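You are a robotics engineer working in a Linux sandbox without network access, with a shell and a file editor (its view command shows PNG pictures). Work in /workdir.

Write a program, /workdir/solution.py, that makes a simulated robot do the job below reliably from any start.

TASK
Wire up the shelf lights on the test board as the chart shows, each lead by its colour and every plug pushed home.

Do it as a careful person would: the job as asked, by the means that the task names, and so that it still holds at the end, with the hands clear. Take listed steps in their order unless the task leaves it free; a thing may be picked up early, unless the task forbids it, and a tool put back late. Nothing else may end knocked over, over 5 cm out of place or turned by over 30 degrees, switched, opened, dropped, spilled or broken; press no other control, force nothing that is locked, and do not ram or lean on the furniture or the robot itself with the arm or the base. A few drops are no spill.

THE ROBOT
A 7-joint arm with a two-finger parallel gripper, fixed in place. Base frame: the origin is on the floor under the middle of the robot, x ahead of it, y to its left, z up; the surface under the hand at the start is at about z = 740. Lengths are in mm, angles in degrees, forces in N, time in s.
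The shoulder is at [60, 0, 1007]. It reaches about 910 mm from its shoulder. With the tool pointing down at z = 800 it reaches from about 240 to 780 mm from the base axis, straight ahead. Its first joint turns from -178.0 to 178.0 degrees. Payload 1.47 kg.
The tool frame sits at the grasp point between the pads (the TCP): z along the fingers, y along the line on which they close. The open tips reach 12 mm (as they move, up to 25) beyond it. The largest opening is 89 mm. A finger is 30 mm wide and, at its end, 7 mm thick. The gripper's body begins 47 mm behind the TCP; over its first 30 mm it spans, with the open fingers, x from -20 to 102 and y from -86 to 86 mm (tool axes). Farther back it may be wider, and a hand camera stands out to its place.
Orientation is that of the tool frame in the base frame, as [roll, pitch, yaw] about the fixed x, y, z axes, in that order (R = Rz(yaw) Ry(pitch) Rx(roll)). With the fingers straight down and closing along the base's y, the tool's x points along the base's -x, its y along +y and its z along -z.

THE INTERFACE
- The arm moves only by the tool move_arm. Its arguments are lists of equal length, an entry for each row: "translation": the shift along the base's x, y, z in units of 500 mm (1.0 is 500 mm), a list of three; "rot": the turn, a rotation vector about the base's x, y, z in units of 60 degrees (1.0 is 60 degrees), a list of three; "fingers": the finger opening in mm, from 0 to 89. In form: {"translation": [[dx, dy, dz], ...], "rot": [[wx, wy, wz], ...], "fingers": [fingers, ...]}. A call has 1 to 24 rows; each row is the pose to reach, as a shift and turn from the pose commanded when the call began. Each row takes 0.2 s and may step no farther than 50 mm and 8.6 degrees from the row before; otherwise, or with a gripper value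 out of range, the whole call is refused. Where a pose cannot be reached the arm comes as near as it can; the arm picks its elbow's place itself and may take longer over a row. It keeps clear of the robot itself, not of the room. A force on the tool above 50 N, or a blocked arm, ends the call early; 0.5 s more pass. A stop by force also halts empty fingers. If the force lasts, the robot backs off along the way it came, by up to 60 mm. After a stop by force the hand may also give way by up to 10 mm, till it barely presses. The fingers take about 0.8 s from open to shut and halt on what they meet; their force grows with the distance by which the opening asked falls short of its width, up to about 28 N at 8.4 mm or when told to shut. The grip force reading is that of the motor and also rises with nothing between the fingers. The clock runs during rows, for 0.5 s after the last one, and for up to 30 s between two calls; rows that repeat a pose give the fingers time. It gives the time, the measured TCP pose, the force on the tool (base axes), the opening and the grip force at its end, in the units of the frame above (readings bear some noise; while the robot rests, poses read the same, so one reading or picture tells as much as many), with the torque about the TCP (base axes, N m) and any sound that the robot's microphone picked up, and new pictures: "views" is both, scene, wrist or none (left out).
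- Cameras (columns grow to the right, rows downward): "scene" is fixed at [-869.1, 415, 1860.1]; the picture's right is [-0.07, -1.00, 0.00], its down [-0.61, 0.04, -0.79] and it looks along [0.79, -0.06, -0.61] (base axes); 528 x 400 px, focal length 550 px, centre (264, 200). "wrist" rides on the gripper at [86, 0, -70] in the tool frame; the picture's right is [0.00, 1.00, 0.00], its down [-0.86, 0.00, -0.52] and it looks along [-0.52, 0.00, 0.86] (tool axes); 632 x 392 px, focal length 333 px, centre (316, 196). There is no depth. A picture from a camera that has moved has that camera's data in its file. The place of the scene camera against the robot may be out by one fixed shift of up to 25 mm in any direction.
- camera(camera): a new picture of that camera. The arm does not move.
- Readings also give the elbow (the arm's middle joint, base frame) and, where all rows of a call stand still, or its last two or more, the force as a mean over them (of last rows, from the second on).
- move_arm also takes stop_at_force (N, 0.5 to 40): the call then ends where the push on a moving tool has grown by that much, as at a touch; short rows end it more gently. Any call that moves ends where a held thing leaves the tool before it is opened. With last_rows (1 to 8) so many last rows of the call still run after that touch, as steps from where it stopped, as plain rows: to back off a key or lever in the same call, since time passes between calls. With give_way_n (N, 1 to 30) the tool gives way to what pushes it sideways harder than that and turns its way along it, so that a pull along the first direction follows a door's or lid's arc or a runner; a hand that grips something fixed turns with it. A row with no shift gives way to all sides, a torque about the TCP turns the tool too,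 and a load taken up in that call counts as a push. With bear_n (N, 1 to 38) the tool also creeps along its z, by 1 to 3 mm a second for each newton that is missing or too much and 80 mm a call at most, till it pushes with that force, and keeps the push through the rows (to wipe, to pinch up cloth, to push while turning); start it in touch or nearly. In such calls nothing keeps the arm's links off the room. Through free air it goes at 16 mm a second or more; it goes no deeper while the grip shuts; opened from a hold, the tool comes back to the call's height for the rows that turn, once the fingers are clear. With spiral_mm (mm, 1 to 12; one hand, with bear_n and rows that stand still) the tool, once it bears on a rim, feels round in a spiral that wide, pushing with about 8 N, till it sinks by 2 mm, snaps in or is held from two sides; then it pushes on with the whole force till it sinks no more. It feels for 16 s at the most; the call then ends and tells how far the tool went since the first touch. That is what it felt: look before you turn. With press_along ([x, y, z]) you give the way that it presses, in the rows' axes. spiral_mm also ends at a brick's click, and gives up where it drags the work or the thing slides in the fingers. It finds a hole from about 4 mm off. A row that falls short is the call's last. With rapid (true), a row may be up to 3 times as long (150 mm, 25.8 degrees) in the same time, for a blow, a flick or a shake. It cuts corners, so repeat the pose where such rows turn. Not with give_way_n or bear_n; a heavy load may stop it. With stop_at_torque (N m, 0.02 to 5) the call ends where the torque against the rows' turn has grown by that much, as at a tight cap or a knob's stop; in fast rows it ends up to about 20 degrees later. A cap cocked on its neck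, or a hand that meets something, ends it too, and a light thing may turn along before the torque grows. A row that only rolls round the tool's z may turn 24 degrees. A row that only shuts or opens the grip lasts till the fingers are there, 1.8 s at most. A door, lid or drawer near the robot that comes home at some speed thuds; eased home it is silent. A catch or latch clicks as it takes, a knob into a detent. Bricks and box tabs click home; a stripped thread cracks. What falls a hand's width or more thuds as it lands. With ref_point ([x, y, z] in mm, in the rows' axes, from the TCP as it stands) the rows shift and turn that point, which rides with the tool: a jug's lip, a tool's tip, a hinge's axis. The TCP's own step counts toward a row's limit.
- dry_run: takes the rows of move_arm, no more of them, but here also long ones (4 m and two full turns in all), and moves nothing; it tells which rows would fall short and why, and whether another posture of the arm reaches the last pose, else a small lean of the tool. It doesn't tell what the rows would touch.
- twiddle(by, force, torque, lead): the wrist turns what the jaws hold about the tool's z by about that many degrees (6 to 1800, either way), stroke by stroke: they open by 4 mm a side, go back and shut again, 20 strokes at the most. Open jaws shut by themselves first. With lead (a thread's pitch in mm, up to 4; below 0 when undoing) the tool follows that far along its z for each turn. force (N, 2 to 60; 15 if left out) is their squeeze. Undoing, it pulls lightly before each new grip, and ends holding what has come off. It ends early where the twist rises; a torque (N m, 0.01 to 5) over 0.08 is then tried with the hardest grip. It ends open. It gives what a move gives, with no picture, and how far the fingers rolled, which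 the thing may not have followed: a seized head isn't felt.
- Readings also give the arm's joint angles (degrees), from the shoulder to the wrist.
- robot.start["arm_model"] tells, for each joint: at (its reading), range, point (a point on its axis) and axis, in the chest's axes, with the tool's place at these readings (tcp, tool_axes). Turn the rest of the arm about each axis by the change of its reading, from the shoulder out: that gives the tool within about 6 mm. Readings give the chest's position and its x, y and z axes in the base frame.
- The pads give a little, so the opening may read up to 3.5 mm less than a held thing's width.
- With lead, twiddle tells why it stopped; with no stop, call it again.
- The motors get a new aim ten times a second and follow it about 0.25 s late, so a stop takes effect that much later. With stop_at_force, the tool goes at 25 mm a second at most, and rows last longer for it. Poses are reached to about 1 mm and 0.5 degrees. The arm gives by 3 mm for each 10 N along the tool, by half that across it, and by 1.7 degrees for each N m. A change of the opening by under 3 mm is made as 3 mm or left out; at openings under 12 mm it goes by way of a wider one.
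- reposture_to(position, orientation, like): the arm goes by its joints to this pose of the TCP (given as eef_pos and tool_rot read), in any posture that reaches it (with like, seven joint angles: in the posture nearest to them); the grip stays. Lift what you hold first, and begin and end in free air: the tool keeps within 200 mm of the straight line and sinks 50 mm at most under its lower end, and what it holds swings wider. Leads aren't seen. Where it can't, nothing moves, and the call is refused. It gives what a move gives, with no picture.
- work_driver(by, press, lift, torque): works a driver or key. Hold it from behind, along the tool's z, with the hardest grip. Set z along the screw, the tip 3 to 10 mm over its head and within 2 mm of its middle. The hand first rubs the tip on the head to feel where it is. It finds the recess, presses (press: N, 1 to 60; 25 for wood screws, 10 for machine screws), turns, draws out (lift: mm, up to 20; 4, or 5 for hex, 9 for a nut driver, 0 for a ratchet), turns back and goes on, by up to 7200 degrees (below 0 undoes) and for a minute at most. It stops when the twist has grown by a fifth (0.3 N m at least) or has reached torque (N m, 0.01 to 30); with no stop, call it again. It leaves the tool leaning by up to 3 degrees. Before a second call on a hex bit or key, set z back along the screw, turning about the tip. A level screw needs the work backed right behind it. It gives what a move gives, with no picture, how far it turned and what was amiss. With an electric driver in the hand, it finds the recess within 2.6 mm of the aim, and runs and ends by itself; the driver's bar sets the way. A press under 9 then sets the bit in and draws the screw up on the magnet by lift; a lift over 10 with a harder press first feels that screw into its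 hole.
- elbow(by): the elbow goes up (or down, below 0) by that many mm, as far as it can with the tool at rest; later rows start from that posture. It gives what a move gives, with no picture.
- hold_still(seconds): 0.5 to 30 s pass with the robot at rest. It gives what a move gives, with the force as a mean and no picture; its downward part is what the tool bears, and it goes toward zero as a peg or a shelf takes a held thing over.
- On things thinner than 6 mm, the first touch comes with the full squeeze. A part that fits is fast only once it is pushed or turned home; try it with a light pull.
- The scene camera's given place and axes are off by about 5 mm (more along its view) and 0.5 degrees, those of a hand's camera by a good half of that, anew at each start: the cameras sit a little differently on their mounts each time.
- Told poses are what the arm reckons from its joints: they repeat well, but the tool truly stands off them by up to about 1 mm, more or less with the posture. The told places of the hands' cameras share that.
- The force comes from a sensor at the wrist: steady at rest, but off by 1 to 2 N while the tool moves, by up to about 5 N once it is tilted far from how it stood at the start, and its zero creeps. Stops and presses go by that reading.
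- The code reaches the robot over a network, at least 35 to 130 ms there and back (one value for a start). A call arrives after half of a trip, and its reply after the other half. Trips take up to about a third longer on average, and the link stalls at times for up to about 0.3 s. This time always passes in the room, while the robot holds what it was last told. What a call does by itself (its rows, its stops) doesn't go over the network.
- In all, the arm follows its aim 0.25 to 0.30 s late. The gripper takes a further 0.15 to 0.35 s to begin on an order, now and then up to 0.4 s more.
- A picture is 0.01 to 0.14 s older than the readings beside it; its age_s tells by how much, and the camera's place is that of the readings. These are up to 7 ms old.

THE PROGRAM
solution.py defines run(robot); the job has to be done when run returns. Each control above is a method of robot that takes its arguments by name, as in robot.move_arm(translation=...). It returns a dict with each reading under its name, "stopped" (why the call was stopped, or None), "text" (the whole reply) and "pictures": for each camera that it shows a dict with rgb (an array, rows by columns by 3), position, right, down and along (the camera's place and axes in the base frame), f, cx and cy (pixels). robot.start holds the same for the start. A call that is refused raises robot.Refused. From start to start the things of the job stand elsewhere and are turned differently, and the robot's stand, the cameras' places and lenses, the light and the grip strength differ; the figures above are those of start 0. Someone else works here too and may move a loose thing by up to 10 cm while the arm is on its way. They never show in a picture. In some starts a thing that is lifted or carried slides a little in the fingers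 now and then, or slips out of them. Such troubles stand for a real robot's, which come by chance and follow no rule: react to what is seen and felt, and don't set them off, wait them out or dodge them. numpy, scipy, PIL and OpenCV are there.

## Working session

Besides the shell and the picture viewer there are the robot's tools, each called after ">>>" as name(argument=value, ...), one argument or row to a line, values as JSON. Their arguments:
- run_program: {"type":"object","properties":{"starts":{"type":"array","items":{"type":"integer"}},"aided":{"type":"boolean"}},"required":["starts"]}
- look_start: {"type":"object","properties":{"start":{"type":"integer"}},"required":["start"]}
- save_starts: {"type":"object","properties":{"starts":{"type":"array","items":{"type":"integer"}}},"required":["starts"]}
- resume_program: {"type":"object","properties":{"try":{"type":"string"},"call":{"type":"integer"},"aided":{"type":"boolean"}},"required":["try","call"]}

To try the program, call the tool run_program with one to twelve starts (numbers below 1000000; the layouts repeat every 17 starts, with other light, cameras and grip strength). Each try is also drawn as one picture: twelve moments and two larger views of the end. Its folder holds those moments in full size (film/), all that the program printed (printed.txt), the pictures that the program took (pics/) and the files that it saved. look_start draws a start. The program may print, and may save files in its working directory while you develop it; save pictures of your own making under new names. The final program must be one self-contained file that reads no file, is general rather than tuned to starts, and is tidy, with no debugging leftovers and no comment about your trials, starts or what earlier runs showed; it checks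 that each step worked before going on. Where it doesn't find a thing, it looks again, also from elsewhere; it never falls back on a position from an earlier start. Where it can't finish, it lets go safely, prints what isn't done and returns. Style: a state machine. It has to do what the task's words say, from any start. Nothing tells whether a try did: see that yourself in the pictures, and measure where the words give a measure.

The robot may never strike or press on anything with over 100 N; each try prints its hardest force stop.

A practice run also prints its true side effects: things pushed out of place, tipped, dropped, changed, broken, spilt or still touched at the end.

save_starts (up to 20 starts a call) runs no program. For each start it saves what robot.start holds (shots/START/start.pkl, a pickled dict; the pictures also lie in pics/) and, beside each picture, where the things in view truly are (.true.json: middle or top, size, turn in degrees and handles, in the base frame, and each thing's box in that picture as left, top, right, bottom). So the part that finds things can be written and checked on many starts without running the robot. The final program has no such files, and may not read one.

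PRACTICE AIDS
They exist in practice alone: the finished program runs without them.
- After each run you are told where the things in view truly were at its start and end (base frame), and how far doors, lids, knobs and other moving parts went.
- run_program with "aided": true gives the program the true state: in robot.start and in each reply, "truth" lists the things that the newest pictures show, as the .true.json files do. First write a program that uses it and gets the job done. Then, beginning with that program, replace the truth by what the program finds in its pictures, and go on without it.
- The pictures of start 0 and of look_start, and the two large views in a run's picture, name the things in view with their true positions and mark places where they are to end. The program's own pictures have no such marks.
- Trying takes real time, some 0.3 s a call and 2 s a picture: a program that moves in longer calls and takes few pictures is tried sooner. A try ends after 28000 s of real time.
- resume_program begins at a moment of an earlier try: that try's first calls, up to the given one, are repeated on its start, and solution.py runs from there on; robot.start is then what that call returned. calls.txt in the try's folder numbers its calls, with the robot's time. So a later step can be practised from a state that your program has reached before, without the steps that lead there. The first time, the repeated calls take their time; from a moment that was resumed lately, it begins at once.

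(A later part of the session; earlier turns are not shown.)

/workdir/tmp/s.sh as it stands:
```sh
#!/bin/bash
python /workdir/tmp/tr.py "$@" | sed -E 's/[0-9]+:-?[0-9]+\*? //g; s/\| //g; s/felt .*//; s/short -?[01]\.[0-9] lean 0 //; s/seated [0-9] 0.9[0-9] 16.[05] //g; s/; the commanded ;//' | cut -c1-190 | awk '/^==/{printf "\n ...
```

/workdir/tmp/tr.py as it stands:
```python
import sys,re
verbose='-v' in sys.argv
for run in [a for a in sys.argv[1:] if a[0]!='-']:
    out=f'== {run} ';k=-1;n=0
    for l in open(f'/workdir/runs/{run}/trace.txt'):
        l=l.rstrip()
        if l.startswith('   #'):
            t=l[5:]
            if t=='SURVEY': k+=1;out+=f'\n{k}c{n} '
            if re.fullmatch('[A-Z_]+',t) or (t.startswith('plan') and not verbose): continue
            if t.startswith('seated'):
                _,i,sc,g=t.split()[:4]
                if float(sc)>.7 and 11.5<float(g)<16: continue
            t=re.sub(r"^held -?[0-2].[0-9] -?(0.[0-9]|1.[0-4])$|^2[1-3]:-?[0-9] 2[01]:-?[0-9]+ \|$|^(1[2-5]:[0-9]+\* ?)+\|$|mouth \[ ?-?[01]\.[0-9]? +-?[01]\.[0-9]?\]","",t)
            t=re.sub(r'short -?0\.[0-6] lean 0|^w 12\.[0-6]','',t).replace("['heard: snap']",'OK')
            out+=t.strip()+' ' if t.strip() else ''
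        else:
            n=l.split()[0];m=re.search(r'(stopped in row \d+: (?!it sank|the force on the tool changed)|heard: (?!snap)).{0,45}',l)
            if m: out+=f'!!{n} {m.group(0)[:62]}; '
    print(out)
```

>>> run_program(
  starts=[36,37,39,40,43,44,45,46,47,48,49,50],
)

```text
start 36: the program ran to its end; ended at 1066 s after 552 calls; force stops 0; side effects: none; picture: runs/014_start36/film.png
truly, at the start (base frame, mm): red lead middle [355.0, 267.0, 743.0]; red plug middle [378.0, 383.0, 746.0], turned -26.0 degrees; red plug middle [431.0, 347.0, 746.0], turned -24.0 degrees; yellow lead middle [275.0, 439.0, 742.0]; yellow plug middle [341.0, 533.0, 746.0], turned -51.0 degrees; yellow plug middle [381.0, 483.0, 746.0], turned -51.0 degrees; blue lead middle [560.0, 79.0, 744.0]; blue plug middle [582.0, 190.0, 746.0], turned -26.0 degrees; blue plug middle [638.0, 163.0, 746.0], turned -32.0 degrees; green lead middle [622.0, 71.0, 742.0]; green plug middle [699.0, 156.0, 746.0], turned -58.0 degrees; green plug middle [732.0, 101.0, 746.0], turned -58.0 degrees; black lead middle [451.0, 255.0, 744.0]; black plug middle [535.0, 333.0, 746.0], turned -63.0 degrees; black plug middle [564.0, 276.0, 746.0], turned -64.0 degrees
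truly, at the end (base frame, mm): red lead middle [335.0, 454.0, 765.0]; red plug middle [464.0, 457.0, 784.0], turned 135.0 degrees; red plug middle [326.0, 595.0, 784.0], turned -45.0 degrees; yellow lead middle [382.0, 394.0, 768.0]; yellow plug middle [499.0, 421.0, 784.0], turned 136.0 degrees; yellow plug middle [400.0, 521.0, 784.0], turned -45.0 degrees; blue lead middle [537.0, 247.0, 766.0]; blue plug middle [665.0, 255.0, 784.0], turned 136.0 degrees; blue plug middle [535.0, 386.0, 784.0], turned -45.0 degrees; green lead middle [576.0, 197.0, 762.0]; green plug middle [600.0, 320.0, 784.0], turned -45.0 degrees; green plug middle [701.0, 220.0, 784.0], turned -45.0 degrees; black lead middle [697.0, 75.0, 759.0]; black plug middle [736.0, 185.0, 784.0], turned -45.0 degrees; black plug middle [796.0, 124.0, 783.0], turned -45.0 degrees; short divider middle [178.0, 692.0, 767.0], turned 45.0 degrees
10 of 10 plugs are home.

start 37: the program ran to its end; ended at 1112 s after 601 calls; force stops 0; side effects: none; picture: runs/014_start37/film.png
truly, at the start (base frame, mm): red lead middle [330.0, 253.0, 744.0]; red plug middle [329.0, 367.0, 746.0], turned -15.0 degrees; red plug middle [391.0, 350.0, 747.0], turned -15.0 degrees; yellow lead middle [185.0, 441.0, 742.0]; yellow plug middle [285.0, 496.0, 746.0], turned -78.0 degrees; yellow plug middle [299.0, 433.0, 746.0], turned -78.0 degrees; blue lead middle [495.0, 21.0, 742.0]; blue plug middle [519.0, 132.0, 746.0], turned -28.0 degrees; blue plug middle [575.0, 102.0, 746.0], turned -28.0 degrees; green lead middle [602.0, -70.0, 742.0]; green plug middle [621.0, 42.0, 746.0], turned -26.0 degrees; green plug middle [679.0, 14.0, 746.0], turned -26.0 degrees; black lead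 middle [337.0, 252.0, 744.0]; black plug middle [434.0, 312.0, 746.0], turned -76.0 degrees; black plug middle [451.0, 252.0, 746.0], turned -75.0 degrees
truly, at the end (base frame, mm): red lead middle [334.0, 408.0, 776.0]; red plug middle [325.0, 523.0, 784.0], turned 135.0 degrees; red plug middle [464.0, 386.0, 784.0], turned 134.0 degrees; yellow lead middle [397.0, 335.0, 765.0]; yellow plug middle [499.0, 351.0, 784.0], turned -46.0 degrees; yellow plug middle [400.0, 450.0, 784.0], turned -45.0 degrees; blue lead middle [529.0, 179.0, 763.0]; blue plug middle [535.0, 315.0, 784.0], turned -45.0 degrees; blue plug middle [665.0, 185.0, 784.0], turned -45.0 degrees; green lead middle [576.0, 127.0, 761.0]; green plug middle [600.0, 250.0, 784.0], turned -45.0 degrees; short divider middle [178.0, 621.0, 767.0], turned 45.0 degrees; slotted block middle [148.0, 651.0, 749.0], turned -45.0 degrees; compartment lid middle [21.0, 544.0, 752.0], turned -39.0 degrees
10 of 10 plugs are home.

start 39: the program ran to its end; ended at 1133 s after 582 calls; force stops 0; side effects: none; picture: runs/014_start39/film.png
truly, at the start (base frame, mm): red lead middle [408.0, 31.0, 744.0]; red plug middle [523.0, 35.0, 746.0], turned -102.0 degrees; red plug middle [505.0, -26.0, 746.0], turned -105.0 degrees; yellow lead middle [394.0, 92.0, 742.0]; yellow plug middle [479.0, 168.0, 746.0], turned -65.0 degrees; yellow plug middle [506.0, 110.0, 746.0], turned -67.0 degrees; blue lead middle [365.0, -339.0, 742.0]; blue plug middle [466.0, -303.0, 746.0], turned -97.0 degrees; blue plug middle [459.0, -366.0, 746.0], turned -97.0 degrees; green lead middle [260.0, -404.0, 738.0]; green plug middle [364.0, -358.0, 747.0], turned -83.0 degrees; green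 plug middle [372.0, -421.0, 746.0], turned -83.0 degrees; black lead middle [379.0, -218.0, 742.0]; black plug middle [476.0, -157.0, 746.0], turned -74.0 degrees; black plug middle [494.0, -218.0, 746.0], turned -74.0 degrees
truly, at the end (base frame, mm): red lead middle [457.0, 49.0, 766.0]; red plug middle [551.0, -55.0, 784.0], turned -90.0 degrees; red plug middle [551.0, 140.0, 784.0], turned 90.0 degrees; yellow lead middle [447.0, -36.0, 762.0]; yellow plug middle [551.0, 35.0, 784.0], turned -90.0 degrees; yellow plug middle [551.0, -105.0, 784.0], turned -90.0 degrees; blue lead middle [461.0, -260.0, 758.0]; blue plug middle [551.0, -155.0, 784.0], turned -90.0 degrees; green lead middle [448.0, -321.0, 760.0]; short divider middle [515.0, 313.0, 767.0], turned 0.0 degrees; short divider middle [515.0, 355.0, 767.0], turned 0.0 degrees; slotted block middle [515.0, 355.0, 749.0], turned -90.0 degrees; wiring chart middle [809.0, -103.0, 873.0], turned -86.0 degrees; short divider middle [515.0, 397.0, 767.0], turned 0.0 degrees; compartment lid middle [350.0, 370.0, 752.0], turned -84.0 degrees
10 of 10 plugs are home.

start 40: the program ran to its end; ended at 935 s after 505 calls; force stops 0; side effects: none; picture: runs/014_start40/film.png
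truly, at the start (base frame, mm): red lead middle [342.0, 341.0, 742.0]; red plug middle [354.0, 454.0, 746.0], turned -24.0 degrees; red plug middle [414.0, 430.0, 746.0], turned -22.0 degrees; yellow lead middle [171.0, 449.0, 742.0]; yellow plug middle [227.0, 548.0, 746.0], turned -46.0 degrees; yellow plug middle [272.0, 502.0, 746.0], turned -46.0 degrees; blue lead middle [516.0, 118.0, 742.0]; blue plug middle [598.0, 198.0, 746.0], turned -62.0 degrees; blue plug middle [628.0, 142.0, 746.0], turned -62.0 degrees; green lead middle [516.0, -11.0, 737.0]; green plug middle [594.0, 72.0, 746.0], turned -59.0 degrees; green plug middle [626.0, 17.0, 746.0], turned -59.0 degrees; black lead middle [338.0, 284.0, 743.0]; black plug middle [414.0, 369.0, 746.0], turned -57.0 degrees; black plug middle [448.0, 315.0, 746.0], turned -59.0 degrees
truly, at the end (base frame, mm): red lead middle [326.0, 455.0, 761.0]; red plug middle [326.0, 595.0, 784.0], turned -45.0 degrees; red plug middle [464.0, 457.0, 784.0], turned -45.0 degrees; yellow lead middle [377.0, 397.0, 762.0]; yellow plug middle [400.0, 521.0, 784.0], turned -45.0 degrees; yellow plug middle [499.0, 422.0, 784.0], turned -45.0 degrees; blue lead middle [529.0, 251.0, 761.0]; blue plug middle [535.0, 386.0, 784.0], turned -45.0 degrees; blue plug middle [666.0, 255.0, 784.0], turned -45.0 degrees; green lead middle [576.0, 197.0, 761.0]; green plug middle [600.0, 320.0, 784.0], turned -45.0 degrees; green plug middle [701.0, 220.0, 784.0], turned -45.0 degrees; black lead middle [699.0, 81.0, 774.0]; black plug middle [736.0, 185.0, 784.0], turned -45.0 degrees; black plug middle [796.0, 124.0, 784.0], turned 128.0 degrees
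10 of 10 plugs are home.

start 43: the program ran to its end; ended at 1343 s after 666 calls; force stops 0; side effects: none; picture: runs/014_start43/film.png
truly, at the start (base frame, mm): red lead middle [306.0, 312.0, 742.0]; red plug middle [390.0, 396.0, 746.0], turned -72.0 degrees; red plug middle [410.0, 335.0, 746.0], turned -72.0 degrees; yellow lead middle [198.0, 294.0, 742.0]; yellow plug middle [222.0, 405.0, 746.0], turned -28.0 degrees; yellow plug middle [277.0, 375.0, 746.0], turned -28.0 degrees; blue lead middle [426.0, 73.0, 743.0]; blue plug middle [527.0, 129.0, 746.0], turned -71.0 degrees; blue plug middle [539.0, 65.0, 746.0], turned -78.0 degrees; green lead middle [613.0, 32.0, 742.0]; green plug middle [657.0, 137.0, 746.0], turned -39.0 degrees; black lead middle [439.0, 157.0, 742.0]; black plug middle [464.0, 269.0, 746.0], turned -26.0 degrees; black plug middle [519.0, 238.0, 746.0], turned -30.0 degrees; wiring chart middle [801.0, 407.0, 873.0], turned -51.0 degrees
truly, at the end (base frame, mm): red lead middle [331.0, 380.0, 761.0]; red plug middle [326.0, 524.0, 784.0], turned -45.0 degrees; red plug middle [463.0, 386.0, 784.0], turned -46.0 degrees; yellow lead middle [372.0, 332.0, 762.0]; yellow plug middle [400.0, 450.0, 784.0], turned -45.0 degrees; yellow plug middle [499.0, 351.0, 784.0], turned -44.0 degrees; blue lead middle [530.0, 179.0, 761.0]; blue plug middle [535.0, 315.0, 784.0], turned -45.0 degrees; blue plug middle [665.0, 185.0, 784.0], turned -45.0 degrees; green lead middle [574.0, 130.0, 759.0]; green plug middle [600.0, 250.0, 784.0], turned -45.0 degrees; black lead middle [705.0, -1.0, 759.0]; short divider middle [178.0, 621.0, 767.0], turned 45.0 degrees; slotted block middle [148.0,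 651.0, 749.0], turned -45.0 degrees; compartment lid middle [21.0, 544.0, 752.0], turned -39.0 degrees
10 of 10 plugs are home.

start 44: the program ran to its end; ended at 954 s after 493 calls; force stops 0; side effects: none; picture: runs/014_start44/film.png
truly, at the start (base frame, mm): red lead middle [343.0, 267.0, 742.0]; red plug middle [367.0, 379.0, 746.0], turned -28.0 degrees; red plug middle [424.0, 348.0, 746.0], turned -28.0 degrees; yellow lead middle [193.0, 477.0, 742.0]; yellow plug middle [287.0, 543.0, 746.0], turned -71.0 degrees; yellow plug middle [307.0, 482.0, 746.0], turned -71.0 degrees; blue lead middle [374.0, 131.0, 737.0]; blue plug middle [438.0, 225.0, 747.0], turned -51.0 degrees; blue plug middle [478.0, 176.0, 746.0], turned -50.0 degrees; green lead middle [556.0, 30.0, 742.0]; green plug middle [652.0, 90.0, 746.0], turned -74.0 degrees; green plug middle [670.0, 29.0, 746.0], turned -74.0 degrees; black lead middle [415.0, 229.0, 744.0]; black plug middle [463.0, 321.0, 746.0], turned -54.0 degrees; black plug middle [501.0, 269.0, 746.0], turned -54.0 degrees
truly, at the end (base frame, mm): red lead middle [334.0, 454.0, 766.0]; red plug middle [464.0, 457.0, 784.0], turned 135.0 degrees; red plug middle [326.0, 595.0, 784.0], turned -45.0 degrees; yellow lead middle [395.0, 404.0, 765.0]; yellow plug middle [499.0, 421.0, 783.0], turned -46.0 degrees; yellow plug middle [400.0, 520.0, 784.0], turned -45.0 degrees; blue lead middle [529.0, 252.0, 760.0]; blue plug middle [535.0, 386.0, 784.0], turned -45.0 degrees; blue plug middle [666.0, 255.0, 784.0], turned -45.0 degrees; green lead middle [576.0, 197.0, 761.0]; green plug middle [601.0, 320.0, 784.0], turned -45.0 degrees; green plug middle [700.0, 219.0,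 784.0], turned -45.0 degrees; black lead middle [687.0, 101.0, 768.0]; black plug middle [796.0, 124.0, 784.0], turned -45.0 degrees; black plug middle [736.0, 185.0, 784.0], turned 135.0 degrees; short divider middle [178.0, 692.0, 767.0], turned 45.0 degrees
10 of 10 plugs are home.

start 45: the program ran to its end; ended at 957 s after 528 calls; force stops 0; side effects: none; picture: runs/014_start45/film.png
truly, at the start (base frame, mm): red lead middle [229.0, 320.0, 743.0]; red plug middle [324.0, 384.0, 746.0], turned -69.0 degrees; red plug middle [343.0, 323.0, 746.0], turned -72.0 degrees; yellow lead middle [186.0, 391.0, 743.0]; yellow plug middle [168.0, 503.0, 746.0], turned -6.0 degrees; yellow plug middle [232.0, 497.0, 746.0], turned -8.0 degrees; blue lead middle [484.0, 44.0, 742.0]; blue plug middle [525.0, 151.0, 746.0], turned -37.0 degrees; blue plug middle [576.0, 112.0, 746.0], turned -37.0 degrees; green lead middle [604.0, 37.0, 742.0]; green plug middle [641.0, 145.0, 746.0], turned -36.0 degrees; green plug middle [693.0, 107.0, 746.0], turned -36.0 degrees; black lead middle [415.0, 178.0, 742.0]; black plug middle [411.0, 292.0, 746.0], turned -14.0 degrees; black plug middle [473.0, 276.0, 746.0], turned -14.0 degrees
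truly, at the end (base frame, mm): red lead middle [290.0, 420.0, 761.0]; red plug middle [290.0, 558.0, 784.0], turned -44.0 degrees; red plug middle [429.0, 422.0, 784.0], turned -45.0 degrees; yellow lead middle [339.0, 365.0, 760.0]; yellow plug middle [365.0, 485.0, 784.0], turned -45.0 degrees; yellow plug middle [463.0, 386.0, 784.0], turned -45.0 degrees; blue lead middle [493.0, 215.0, 761.0]; blue plug middle [499.0, 351.0, 784.0], turned -45.0 degrees; blue plug middle [630.0, 220.0, 784.0], turned -45.0 degrees; green lead middle [541.0, 162.0, 762.0]; green plug middle [565.0, 285.0, 784.0], turned -45.0 degrees; green plug middle [665.0, 185.0, 784.0], turned -45.0 degrees; black lead middle [666.0, 49.0, 763.0]; black plug middle [761.0, 89.0, 784.0], turned -45.0 degrees; black plug middle [701.0, 149.0, 784.0], turned -45.0 degrees; wiring chart middle [720.0, 515.0, 873.0], turned -40.0 degrees
10 of 10 plugs are home.

start 46: the program ran to its end; ended at 980 s after 536 calls; force stops 0; side effects: none; picture: runs/014_start46/film.png
truly, at the start (base frame, mm): red lead middle [347.0, 298.0, 745.0]; red plug middle [425.0, 383.0, 746.0], turned -59.0 degrees; red plug middle [457.0, 326.0, 746.0], turned -60.0 degrees; yellow lead middle [247.0, 329.0, 743.0]; yellow plug middle [246.0, 444.0, 746.0], turned -16.0 degrees; yellow plug middle [305.0, 424.0, 746.0], turned -15.0 degrees; blue lead middle [587.0, 115.0, 742.0]; blue plug middle [680.0, 181.0, 746.0], turned -71.0 degrees; blue plug middle [701.0, 120.0, 746.0], turned -71.0 degrees; green lead middle [580.0, -23.0, 742.0]; green plug middle [656.0, 61.0, 746.0], turned -58.0 degrees; green plug middle [689.0, 8.0, 746.0], turned -58.0 degrees; black lead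 middle [495.0, 182.0, 742.0]; black plug middle [519.0, 294.0, 746.0], turned -28.0 degrees; black plug middle [575.0, 264.0, 746.0], turned -28.0 degrees
truly, at the end (base frame, mm): red lead middle [360.0, 421.0, 761.0]; red plug middle [362.0, 559.0, 784.0], turned -45.0 degrees; red plug middle [499.0, 422.0, 784.0], turned -45.0 degrees; yellow lead middle [421.0, 359.0, 771.0]; yellow plug middle [535.0, 386.0, 785.0], turned 133.0 degrees; yellow plug middle [436.0, 485.0, 784.0], turned -45.0 degrees; blue lead middle [564.0, 215.0, 761.0]; blue plug middle [570.0, 351.0, 784.0], turned -45.0 degrees; blue plug middle [700.0, 219.0, 784.0], turned -45.0 degrees; green lead middle [611.0, 162.0, 762.0]; green plug middle [636.0, 285.0, 784.0], turned -45.0 degrees; green plug middle [736.0, 185.0, 784.0], turned -45.0 degrees; black lead middle [740.0, 47.0, 760.0]; black plug middle [832.0, 89.0, 784.0], turned -45.0 degrees; black plug middle [772.0, 149.0, 784.0], turned -45.0 degrees
10 of 10 plugs are home.

start 47: the program ran to its end; ended at 1037 s after 547 calls; force stops 0; side effects: none; picture: runs/014_start47/film.png
truly, at the start (base frame, mm): red lead middle [293.0, 287.0, 742.0]; red plug middle [390.0, 346.0, 746.0], turned -75.0 degrees; red plug middle [407.0, 284.0, 746.0], turned -75.0 degrees; yellow lead middle [185.0, 391.0, 742.0]; yellow plug middle [277.0, 459.0, 746.0], turned -70.0 degrees; yellow plug middle [299.0, 399.0, 746.0], turned -70.0 degrees; blue lead middle [536.0, 44.0, 742.0]; blue plug middle [582.0, 148.0, 746.0], turned -40.0 degrees; blue plug middle [631.0, 107.0, 746.0], turned -40.0 degrees; green lead middle [657.0, -25.0, 742.0]; green plug middle [682.0, 87.0, 746.0], turned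 -29.0 degrees; green plug middle [738.0, 56.0, 746.0], turned -29.0 degrees; black lead middle [487.0, 130.0, 742.0]; black plug middle [514.0, 241.0, 746.0], turned -30.0 degrees; black plug middle [569.0, 209.0, 746.0], turned -30.0 degrees
truly, at the end (base frame, mm): red lead middle [325.0, 386.0, 760.0]; red plug middle [326.0, 524.0, 784.0], turned -45.0 degrees; red plug middle [464.0, 386.0, 784.0], turned -45.0 degrees; yellow lead middle [397.0, 334.0, 766.0]; yellow plug middle [499.0, 351.0, 784.0], turned -45.0 degrees; yellow plug middle [400.0, 450.0, 784.0], turned -45.0 degrees; blue lead middle [530.0, 179.0, 761.0]; blue plug middle [535.0, 315.0, 784.0], turned -45.0 degrees; blue plug middle [665.0, 185.0, 784.0], turned -45.0 degrees; green lead middle [574.0, 129.0, 760.0]; green plug middle [601.0, 250.0, 784.0], turned -45.0 degrees; green plug middle [701.0, 149.0, 784.0], turned -45.0 degrees; black lead middle [696.0, 5.0, 760.0]; black plug middle [736.0, 114.0, 784.0], turned -45.0 degrees; black plug middle [796.0, 53.0, 784.0], turned -45.0 degrees; short divider middle [178.0, 621.0, 767.0], turned 45.0 degrees
10 of 10 plugs are home.

start 48: the program ran to its end; ended at 1292 s after 665 calls; force stops 0; side effects: none; picture: runs/014_start48/film.png
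truly, at the start (base frame, mm): red lead middle [352.0, 48.0, 743.0]; red plug middle [458.0, 49.0, 746.0], turned -110.0 degrees; red plug middle [455.0, -17.0, 746.0], turned -106.0 degrees; yellow lead middle [327.0, 138.0, 744.0]; yellow plug middle [446.0, 150.0, 746.0], turned -96.0 degrees; yellow plug middle [423.0, 90.0, 746.0], turned -97.0 degrees; blue lead middle [386.0, -221.0, 743.0]; blue plug middle [485.0, -267.0, 747.0], turned -129.0 degrees; blue plug middle [451.0, -320.0, 746.0], turned -128.0 degrees; green lead middle [395.0, -408.0, 742.0]; green plug middle [506.0, -434.0, 746.0], turned -120.0 degrees; green plug middle [474.0, -490.0, 746.0], turned -120.0 degrees; black lead middle [409.0, -202.0, 744.0]; black plug middle [508.0, -146.0, 746.0], turned -81.0 degrees; black plug middle [523.0, -210.0, 746.0], turned -76.0 degrees
truly, at the end (base frame, mm): red lead middle [453.0, 36.0, 762.0]; red plug middle [551.0, 140.0, 784.0], turned -90.0 degrees; red plug middle [551.0, -55.0, 785.0], turned -91.0 degrees; yellow lead middle [459.0, -15.0, 769.0]; yellow plug middle [551.0, 35.0, 784.0], turned -90.0 degrees; yellow plug middle [551.0, -105.0, 784.0], turned 90.0 degrees; blue lead middle [490.0, -278.0, 764.0]; blue plug middle [551.0, -155.0, 784.0], turned -89.0 degrees; green lead middle [447.0, -317.0, 762.0]; green plug middle [551.0, -248.0, 784.0], turned -90.0 degrees; black plug middle [551.0, -525.0, 784.0], turned -90.0 degrees; short divider middle [515.0, 313.0, 767.0], turned 0.0 degrees; short divider middle [515.0, 355.0, 767.0], turned 0.0 degrees; slotted block middle [515.0, 355.0, 749.0], turned -90.0 degrees; short divider middle [515.0, 397.0, 767.0], turned 0.0 degrees; compartment lid middle [350.0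, 370.0, 752.0], turned -84.0 degrees
10 of 10 plugs are home.

start 49: the program ran to its end; ended at 1086 s after 603 calls; force stops 0; side effects: none; picture: runs/014_start49/film.png
truly, at the start (base frame, mm): red lead middle [330.0, -1.0, 742.0]; red plug middle [444.0, -3.0, 746.0], turned -107.0 degrees; red plug middle [425.0, -64.0, 746.0], turned -107.0 degrees; yellow lead middle [406.0, 298.0, 742.0]; yellow plug middle [512.0, 256.0, 746.0], turned -128.0 degrees; yellow plug middle [473.0, 205.0, 746.0], turned -128.0 degrees; blue lead middle [330.0, -307.0, 744.0]; blue plug middle [407.0, -223.0, 746.0], turned -56.0 degrees; blue plug middle [440.0, -276.0, 746.0], turned -61.0 degrees; green lead middle [353.0, -334.0, 742.0]; green plug middle [465.0, -354.0, 746.0], turned -117.0 degrees; green plug middle [436.0, -411.0, 746.0], turned -114.0 degrees; black lead middle [397.0, -220.0, 742.0]; black plug middle [492.0, -158.0, 746.0], turned -73.0 degrees; black plug middle [511.0, -219.0, 746.0], turned -73.0 degrees; wiring chart middle [787.0, -91.0, 873.0], turned -88.0 degrees
truly, at the end (base frame, mm): red lead middle [453.0, 93.0, 760.0]; red plug middle [551.0, 190.0, 784.0], turned -90.0 degrees; red plug middle [551.0, -5.0, 784.0], turned -90.0 degrees; yellow lead middle [462.0, 16.0, 767.0]; yellow plug middle [551.0, -55.0, 785.0], turned -90.0 degrees; yellow plug middle [551.0, 85.0, 784.0], turned -89.0 degrees; blue lead middle [453.0, -196.0, 759.0]; blue plug middle [551.0, -105.0, 784.0], turned -90.0 degrees; blue plug middle [551.0, -290.0, 784.0], turned -90.0 degrees; green lead middle [447.0, -268.0, 762.0]; green plug middle [551.0, -198.0, 784.0], turned -90.0 degrees; green plug middle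 [551.0, -340.0, 784.0], turned -90.0 degrees; black lead middle [462.0, -434.0, 770.0]; short divider middle [515.0, 363.0, 767.0], turned 0.0 degrees; short divider middle [515.0, 405.0, 767.0], turned 0.0 degrees; slotted block middle [515.0, 405.0, 749.0], turned -90.0 degrees
10 of 10 plugs are home.

start 50: the program ran to its end; ended at 1058 s after 570 calls; force stops 0; side effects: none; picture: runs/014_start50/film.png
truly, at the start (base frame, mm): red lead middle [364.0, -182.0, 745.0]; red plug middle [442.0, -105.0, 746.0], turned -58.0 degrees; red plug middle [479.0, -156.0, 746.0], turned -69.0 degrees; yellow lead middle [407.0, 38.0, 742.0]; yellow plug middle [513.0, 79.0, 746.0], turned -85.0 degrees; yellow plug middle [519.0, 15.0, 746.0], turned -85.0 degrees; blue lead middle [355.0, -388.0, 742.0]; blue plug middle [469.0, -395.0, 746.0], turned -110.0 degrees; blue plug middle [447.0, -455.0, 746.0], turned -110.0 degrees; green lead middle [275.0, -406.0, 741.0]; green plug middle [389.0, -401.0, 746.0], turned -104.0 degrees; green plug middle [374.0, -463.0, 746.0], turned -104.0 degrees; black lead middle [363.0, -201.0, 742.0]; black plug middle [484.0, -226.0, 746.0], turned -113.0 degrees; black plug middle [437.0, -275.0, 746.0], turned -113.0 degrees
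truly, at the end (base frame, mm): red lead middle [456.0, -14.0, 765.0]; red plug middle [551.0, -105.0, 784.0], turned 90.0 degrees; red plug middle [551.0, 90.0, 784.0], turned -90.0 degrees; yellow lead middle [447.0, -85.0, 762.0]; yellow plug middle [551.0, -15.0, 784.0], turned -90.0 degrees; yellow plug middle [551.0, -155.0, 784.0], turned -90.0 degrees; blue lead middle [451.0, -297.0, 761.0]; blue plug middle [551.0, -205.0, 784.0], turned -89.0 degrees; blue plug middle [551.0, -390.0, 784.0], turned -90.0 degrees; green lead middle [448.0, -366.0, 760.0]; green plug middle [551.0, -298.0, 784.0], turned -90.0 degrees; green plug middle [551.0, -440.0, 784.0], turned -90.0 degrees; black lead middle [446.0, -539.0, 760.0]; black plug middle [551.0, -490.0, 784.0], turned -90.0 degrees; black plug middle [551.0, -575.0, 784.0], turned -90.0 degrees; short divider middle [515.0, 263.0, 767.0], turned 0.0 degrees
10 of 10 plugs are home.
```

```bash
cd /workdir; tmp/s.sh $(ls runs | grep ^014_) 2>&1 | cut -c1-900; grep -c thud runs/014_*/trace.txt
```

```text
== 014_start36  0Y>p 1Y>p 2R>0^ 3R>2 4K>p [5 Y (249,228) 1 > 3 held 0.3 2.9 held 0.8 3.0 held 0.9 2.9 HELD [ 8.7  0.  19.1] -9.4 X ] 6Y>1^ 7Y>3 8K>p 9B>4^ 10B>6 11G>5 12G>7 13K>9^ 14K>8 15>p 
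== 014_start37  0B>p 1B>p 2G>5 3G>7 4K>p^ [5 K (-262,233) 10 > 8 held 0.8 -4.3 held 0.7 -3.8 held 0.6 -3.4 HELD [ 8.2  0.  17.3] 9.2 X ] 6K>9^ 7K>8 8Y>p 9Y>p 10R>2 [11 R (200,102) 81 > 0 held 0.7 -3.8 held 0.9 -4.6 held 1.0 -4.0 HELD [ 8.1  0.  17.2] 9.4 X ] 12R>0 13Y>1 [14 AGAIN ['Y'] AGAIN ['Y'] AGAIN ['Y'] Y (381,218) 81 > 3 OK ] 15B>4 16B>6 17>p 
== 014_start39  0R>p^ 1Y>3 2Y>1 [3 R (158,232) 0 > 0 held -0.0 -4.4 held -0.2 -4.1 held -0.1 -3.8 HELD [ 7.   0.  17.6] 10.5 X ] [4 R (254,134) -6 > 2 LIFT (262,135) held 0.2 -3.2 held -0.0 -3.7 held -0.0 -3.7 HELD [ 6.8  0.  18.3] 9.0 mouth [ 0.7 -2. ] OK ] 5R>0 6K>p 7K>8^ 8K>9 9G>p^ 10B>4 11B>6 12G>7 13G>5 14>p 
== 014_start40  0K>p^ 1B>4 2B>6 3G>5 4G>7 5K>8 [6 K (-101,188) 107 > (-77,230) link 15 short 2.9 lean 0 X ] [7 K (-102,186) 107 > (-77,230) link 23 w 2.4 X ] 8K>9 9Y>p 10R>2 11R>0 12Y>3 13Y>1 14>p 
== 014_start43  0G>p 1Y>p^ 2R>0 3R>2 4K>p^ 5Y>1 [6 Y (330,182) 113 > 3 held -0.7 -5.5 held -0.7 -5.4 held -0.3 -5.3 HELD [ 7.3  0.  19.1] 13.5 X ] [7 Y (184,98) 5 > 3 held -0.1 -2.7 held 0.1 -2.6 held -0.1 -2.7 HELD [ 6.6  0.  18.8] 6.7 OK ] [8 K (103,230) -2 > 9 LIFT (-222,134) held -0.4 -4.0 held -0.2 -4.1 held -0.7 -4.1 HELD [ 7.   0.  17.6] 9.9 X ] 9K>9^ [10 K (-230,145) 6 > 8 short 4.0 lean 0 X ] [11 K (-234,141) 9 > 8 held -3.4 -6.1 held -3.3 -6.2 held -3.2 -6.0 HELD [ 5.2  0.  15.8] 15.0 X ] [12 K (-275,123) 0 > 8 held -0.7 -1.8 held -0.9 -1.8 held -0.7 -1.6 HELD [ 5.9  0.  18.8] 4.6 OK ] 13G>p^ 14B>6 15B>4 [16 G (-180,230) -3 > 5 held -0.6 -3.9 held -0.4 -3.9 held -0.5 -3.8 HELD [ 6.4  0.  17.7] 9.2 X ] [17 G (-82,118) -1 > 5 LIFT (-170,134) held -0.2 -3.2 held -0.1 -3.3 held -0.0 -3.1 HELD [ 7.3  0.  18.1] 8.0 mouth [ 0.5 -2. ] OK ] 18G>7 19>p 
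== 014_start44  0G>5 1G>7 2Y>p 3Y>p 4R>0^ 5R>2 6Y>1 7Y>3 8B>p^ 9K>9^ 10K>8 [11 B (-171,231) -3 > 4 w 11.9 held -0.5 -3.6 held -0.3 -3.6 held -0.1 -3.6 HELD [ 6.8  0.  18. ] 8.5 mouth [-0.6 -2.3] OK ] 12B>6 13>p 
== 014_start45  0K>p 1K>p 2B>4 3B>6 4G>5 5G>7 6K>8 7K>9 8Y>p^ 9R>0 10R>2 [11 Y (112,229) -3 > 1 w 11.9 held -0.9 -3.4 held -0.1 -3.6 held -0.5 -3.6 HELD [ 6.4  0.  18.2] 9.3 X ] [12 Y (202,109) -3 > 1 w 11.9 LIFT (97,145) held -0.4 -3.2 held -0.2 -3.0 held -0.1 -3.0 HELD [ 6.8  0.  18. ] 7.4 mouth [ 0.5 -2. ] OK ] 13Y>3 14>p 
== 014_start46  0K>p 1K>p^ 2B>4 3B>6 4G>5 5G>7 [6 K (16,229) 3 > 9 LIFT (-227,135) held -0.6 -3.8 held -0.3 -3.7 held -0.5 -3.7 HELD [ 6.2  0.  17.2] 8.7 mouth [-0.7 -2.9] OK ] 7K>8 8Y>p^ 9R>0 10R>2 [11 Y (81,228) 1 > 1 held -0.0 -4.6 held -0.7 -5.0 held -0.4 -5.0 HELD [ 5.9  0.  16.9] 11.8 X ] [12 Y (127,154) 9 > 1 held -0.0 -4.0 held 0.5 -3.8 held -0.0 -4.1 HELD [ 6.8  0.  17.5] 9.9 mouth [ 0.2 -2.7] OK ] 13Y>3 14seated>p 
== 014_start47  0Y>p [1 AGAIN ['Y'] AGAIN ['Y'] AGAIN ['Y'] Y (266,126) -8 > (312,228) ] [2 AGAIN ['Y'] AGAIN ['Y'] AGAIN ['Y'] R (161,93) -29 > 0 OK ] [3 AGAIN ['Y'] AGAIN ['Y'] AGAIN ['Y'] R (108,124) -61 > 2 OK ] [4 AGAIN ['Y'] AGAIN ['Y'] AGAIN ['Y'] Y (311,227) 0 > 1 OK ] [5 AGAIN ['Y'] AGAIN ['Y'] AGAIN ['Y'] Y (382,216) 81 > 3 OK ] 6G>p 7G>p^ 8K>9^ 9K>8 10B>6 11B>4 [12 G (-231,229) 0 > 5 held 0.1 -3.1 held -0.1 -3.3 held 0.1 -2.9 HELD [ 7.3  0.  17.1] 7.3 mouth [-0.1 -2.2] OK ] 13G>7 14>p 
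== 014_start48  0R>p^ 1R>p^ 2Y>3 3Y>1 [4 R (236,232) 2 > 0 held -0.0 -5.0 held -0.0 -5.1 held 0.1 -4.7 HELD [ 7.2  0.  16.7] 12.6 X ] [5 R (280,132) 6 > 0 held 0.4 -4.7 held 0.2 -4.7 held 0.3 -5.4 HELD [ 7.3  0.  16.8] 12.3 X ] [6 R (325,132) 7 > 2 LIFT (262,134) held -0.0 -4.0 held -0.2 -4.0 held -0.3 -4.2 HELD [ 6.9  0.  20.3] 10.2 mouth [-0.9 -3.3] OK ] 7R>0 8G>p 9B>p^ 10G>p 11K>9^ 12K>8 13B>4 [14 B (156,227) 61 > 6 held 0.8 -2.1 held 0.9 -2.6 held 0.7 -2.7 HELD [ 7.   0.  21.6] 6.5 OK ] 15G>5 16G>7 17>p 
== 014_start49  0Y>p 1R>0 2R>2 3Y>1 4Y>3 5K>p^ 6B>4^ 7B>6 8G>5 9G>7 [10 K (-283,230) 12 > 8 held -0.0 -4.5 held -0.1 -4.4 held -0.3 -4.7 HELD [ 7.6  0.  17. ] 10.3 X ] 11K>9 [12 K (-272,92) 64 > 8 held -3.7 -3.1 held -3.5 7.0 held -3.7 0.6 HELD [ 3.2  0.  19.5] -3.1 mouth [ 0.8 -4. ] [] X ] [13 K (-249,131) 61 > 8 held -0.9 -5.9 held -0.9 -6.3 held -0.8 -6.3 HELD [ 7.   0.  15.9] 15.1 X ] 14K>8 15>p 
== 014_start50  0Y>p 1Y>p 2R>0^ 3R>2 4Y>3 5Y>1 6K>p 7K>p 8G>p^ 9B>4 10B>6 [11 G (-257,232) 1 > 5 held 0.2 -2.4 held 0.3 -2.3 held 0.4 -2.5 HELD [ 7.   0.  18.4] 5.3 OK ] 12G>7 13K>9^ 14K>8 15>p 
runs/014_start36/trace.txt:0
runs/014_start37/trace.txt:0
runs/014_start39/trace.txt:0
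runs/014_start40/trace.txt:0
runs/014_start43/trace.txt:0
runs/014_start44/trace.txt:0
runs/014_start45/trace.txt:0
runs/014_start46/trace.txt:0
runs/014_start47/trace.txt:0
runs/014_start48/trace.txt:0
runs/014_start49/trace.txt:0
runs/014_start50/trace.txt:0
```

```bash
cd /workdir && python tmp/mos.py 014_start40:0,1,5,6,7,8,9,14 014_start47:0
```

```text
(no output)
```

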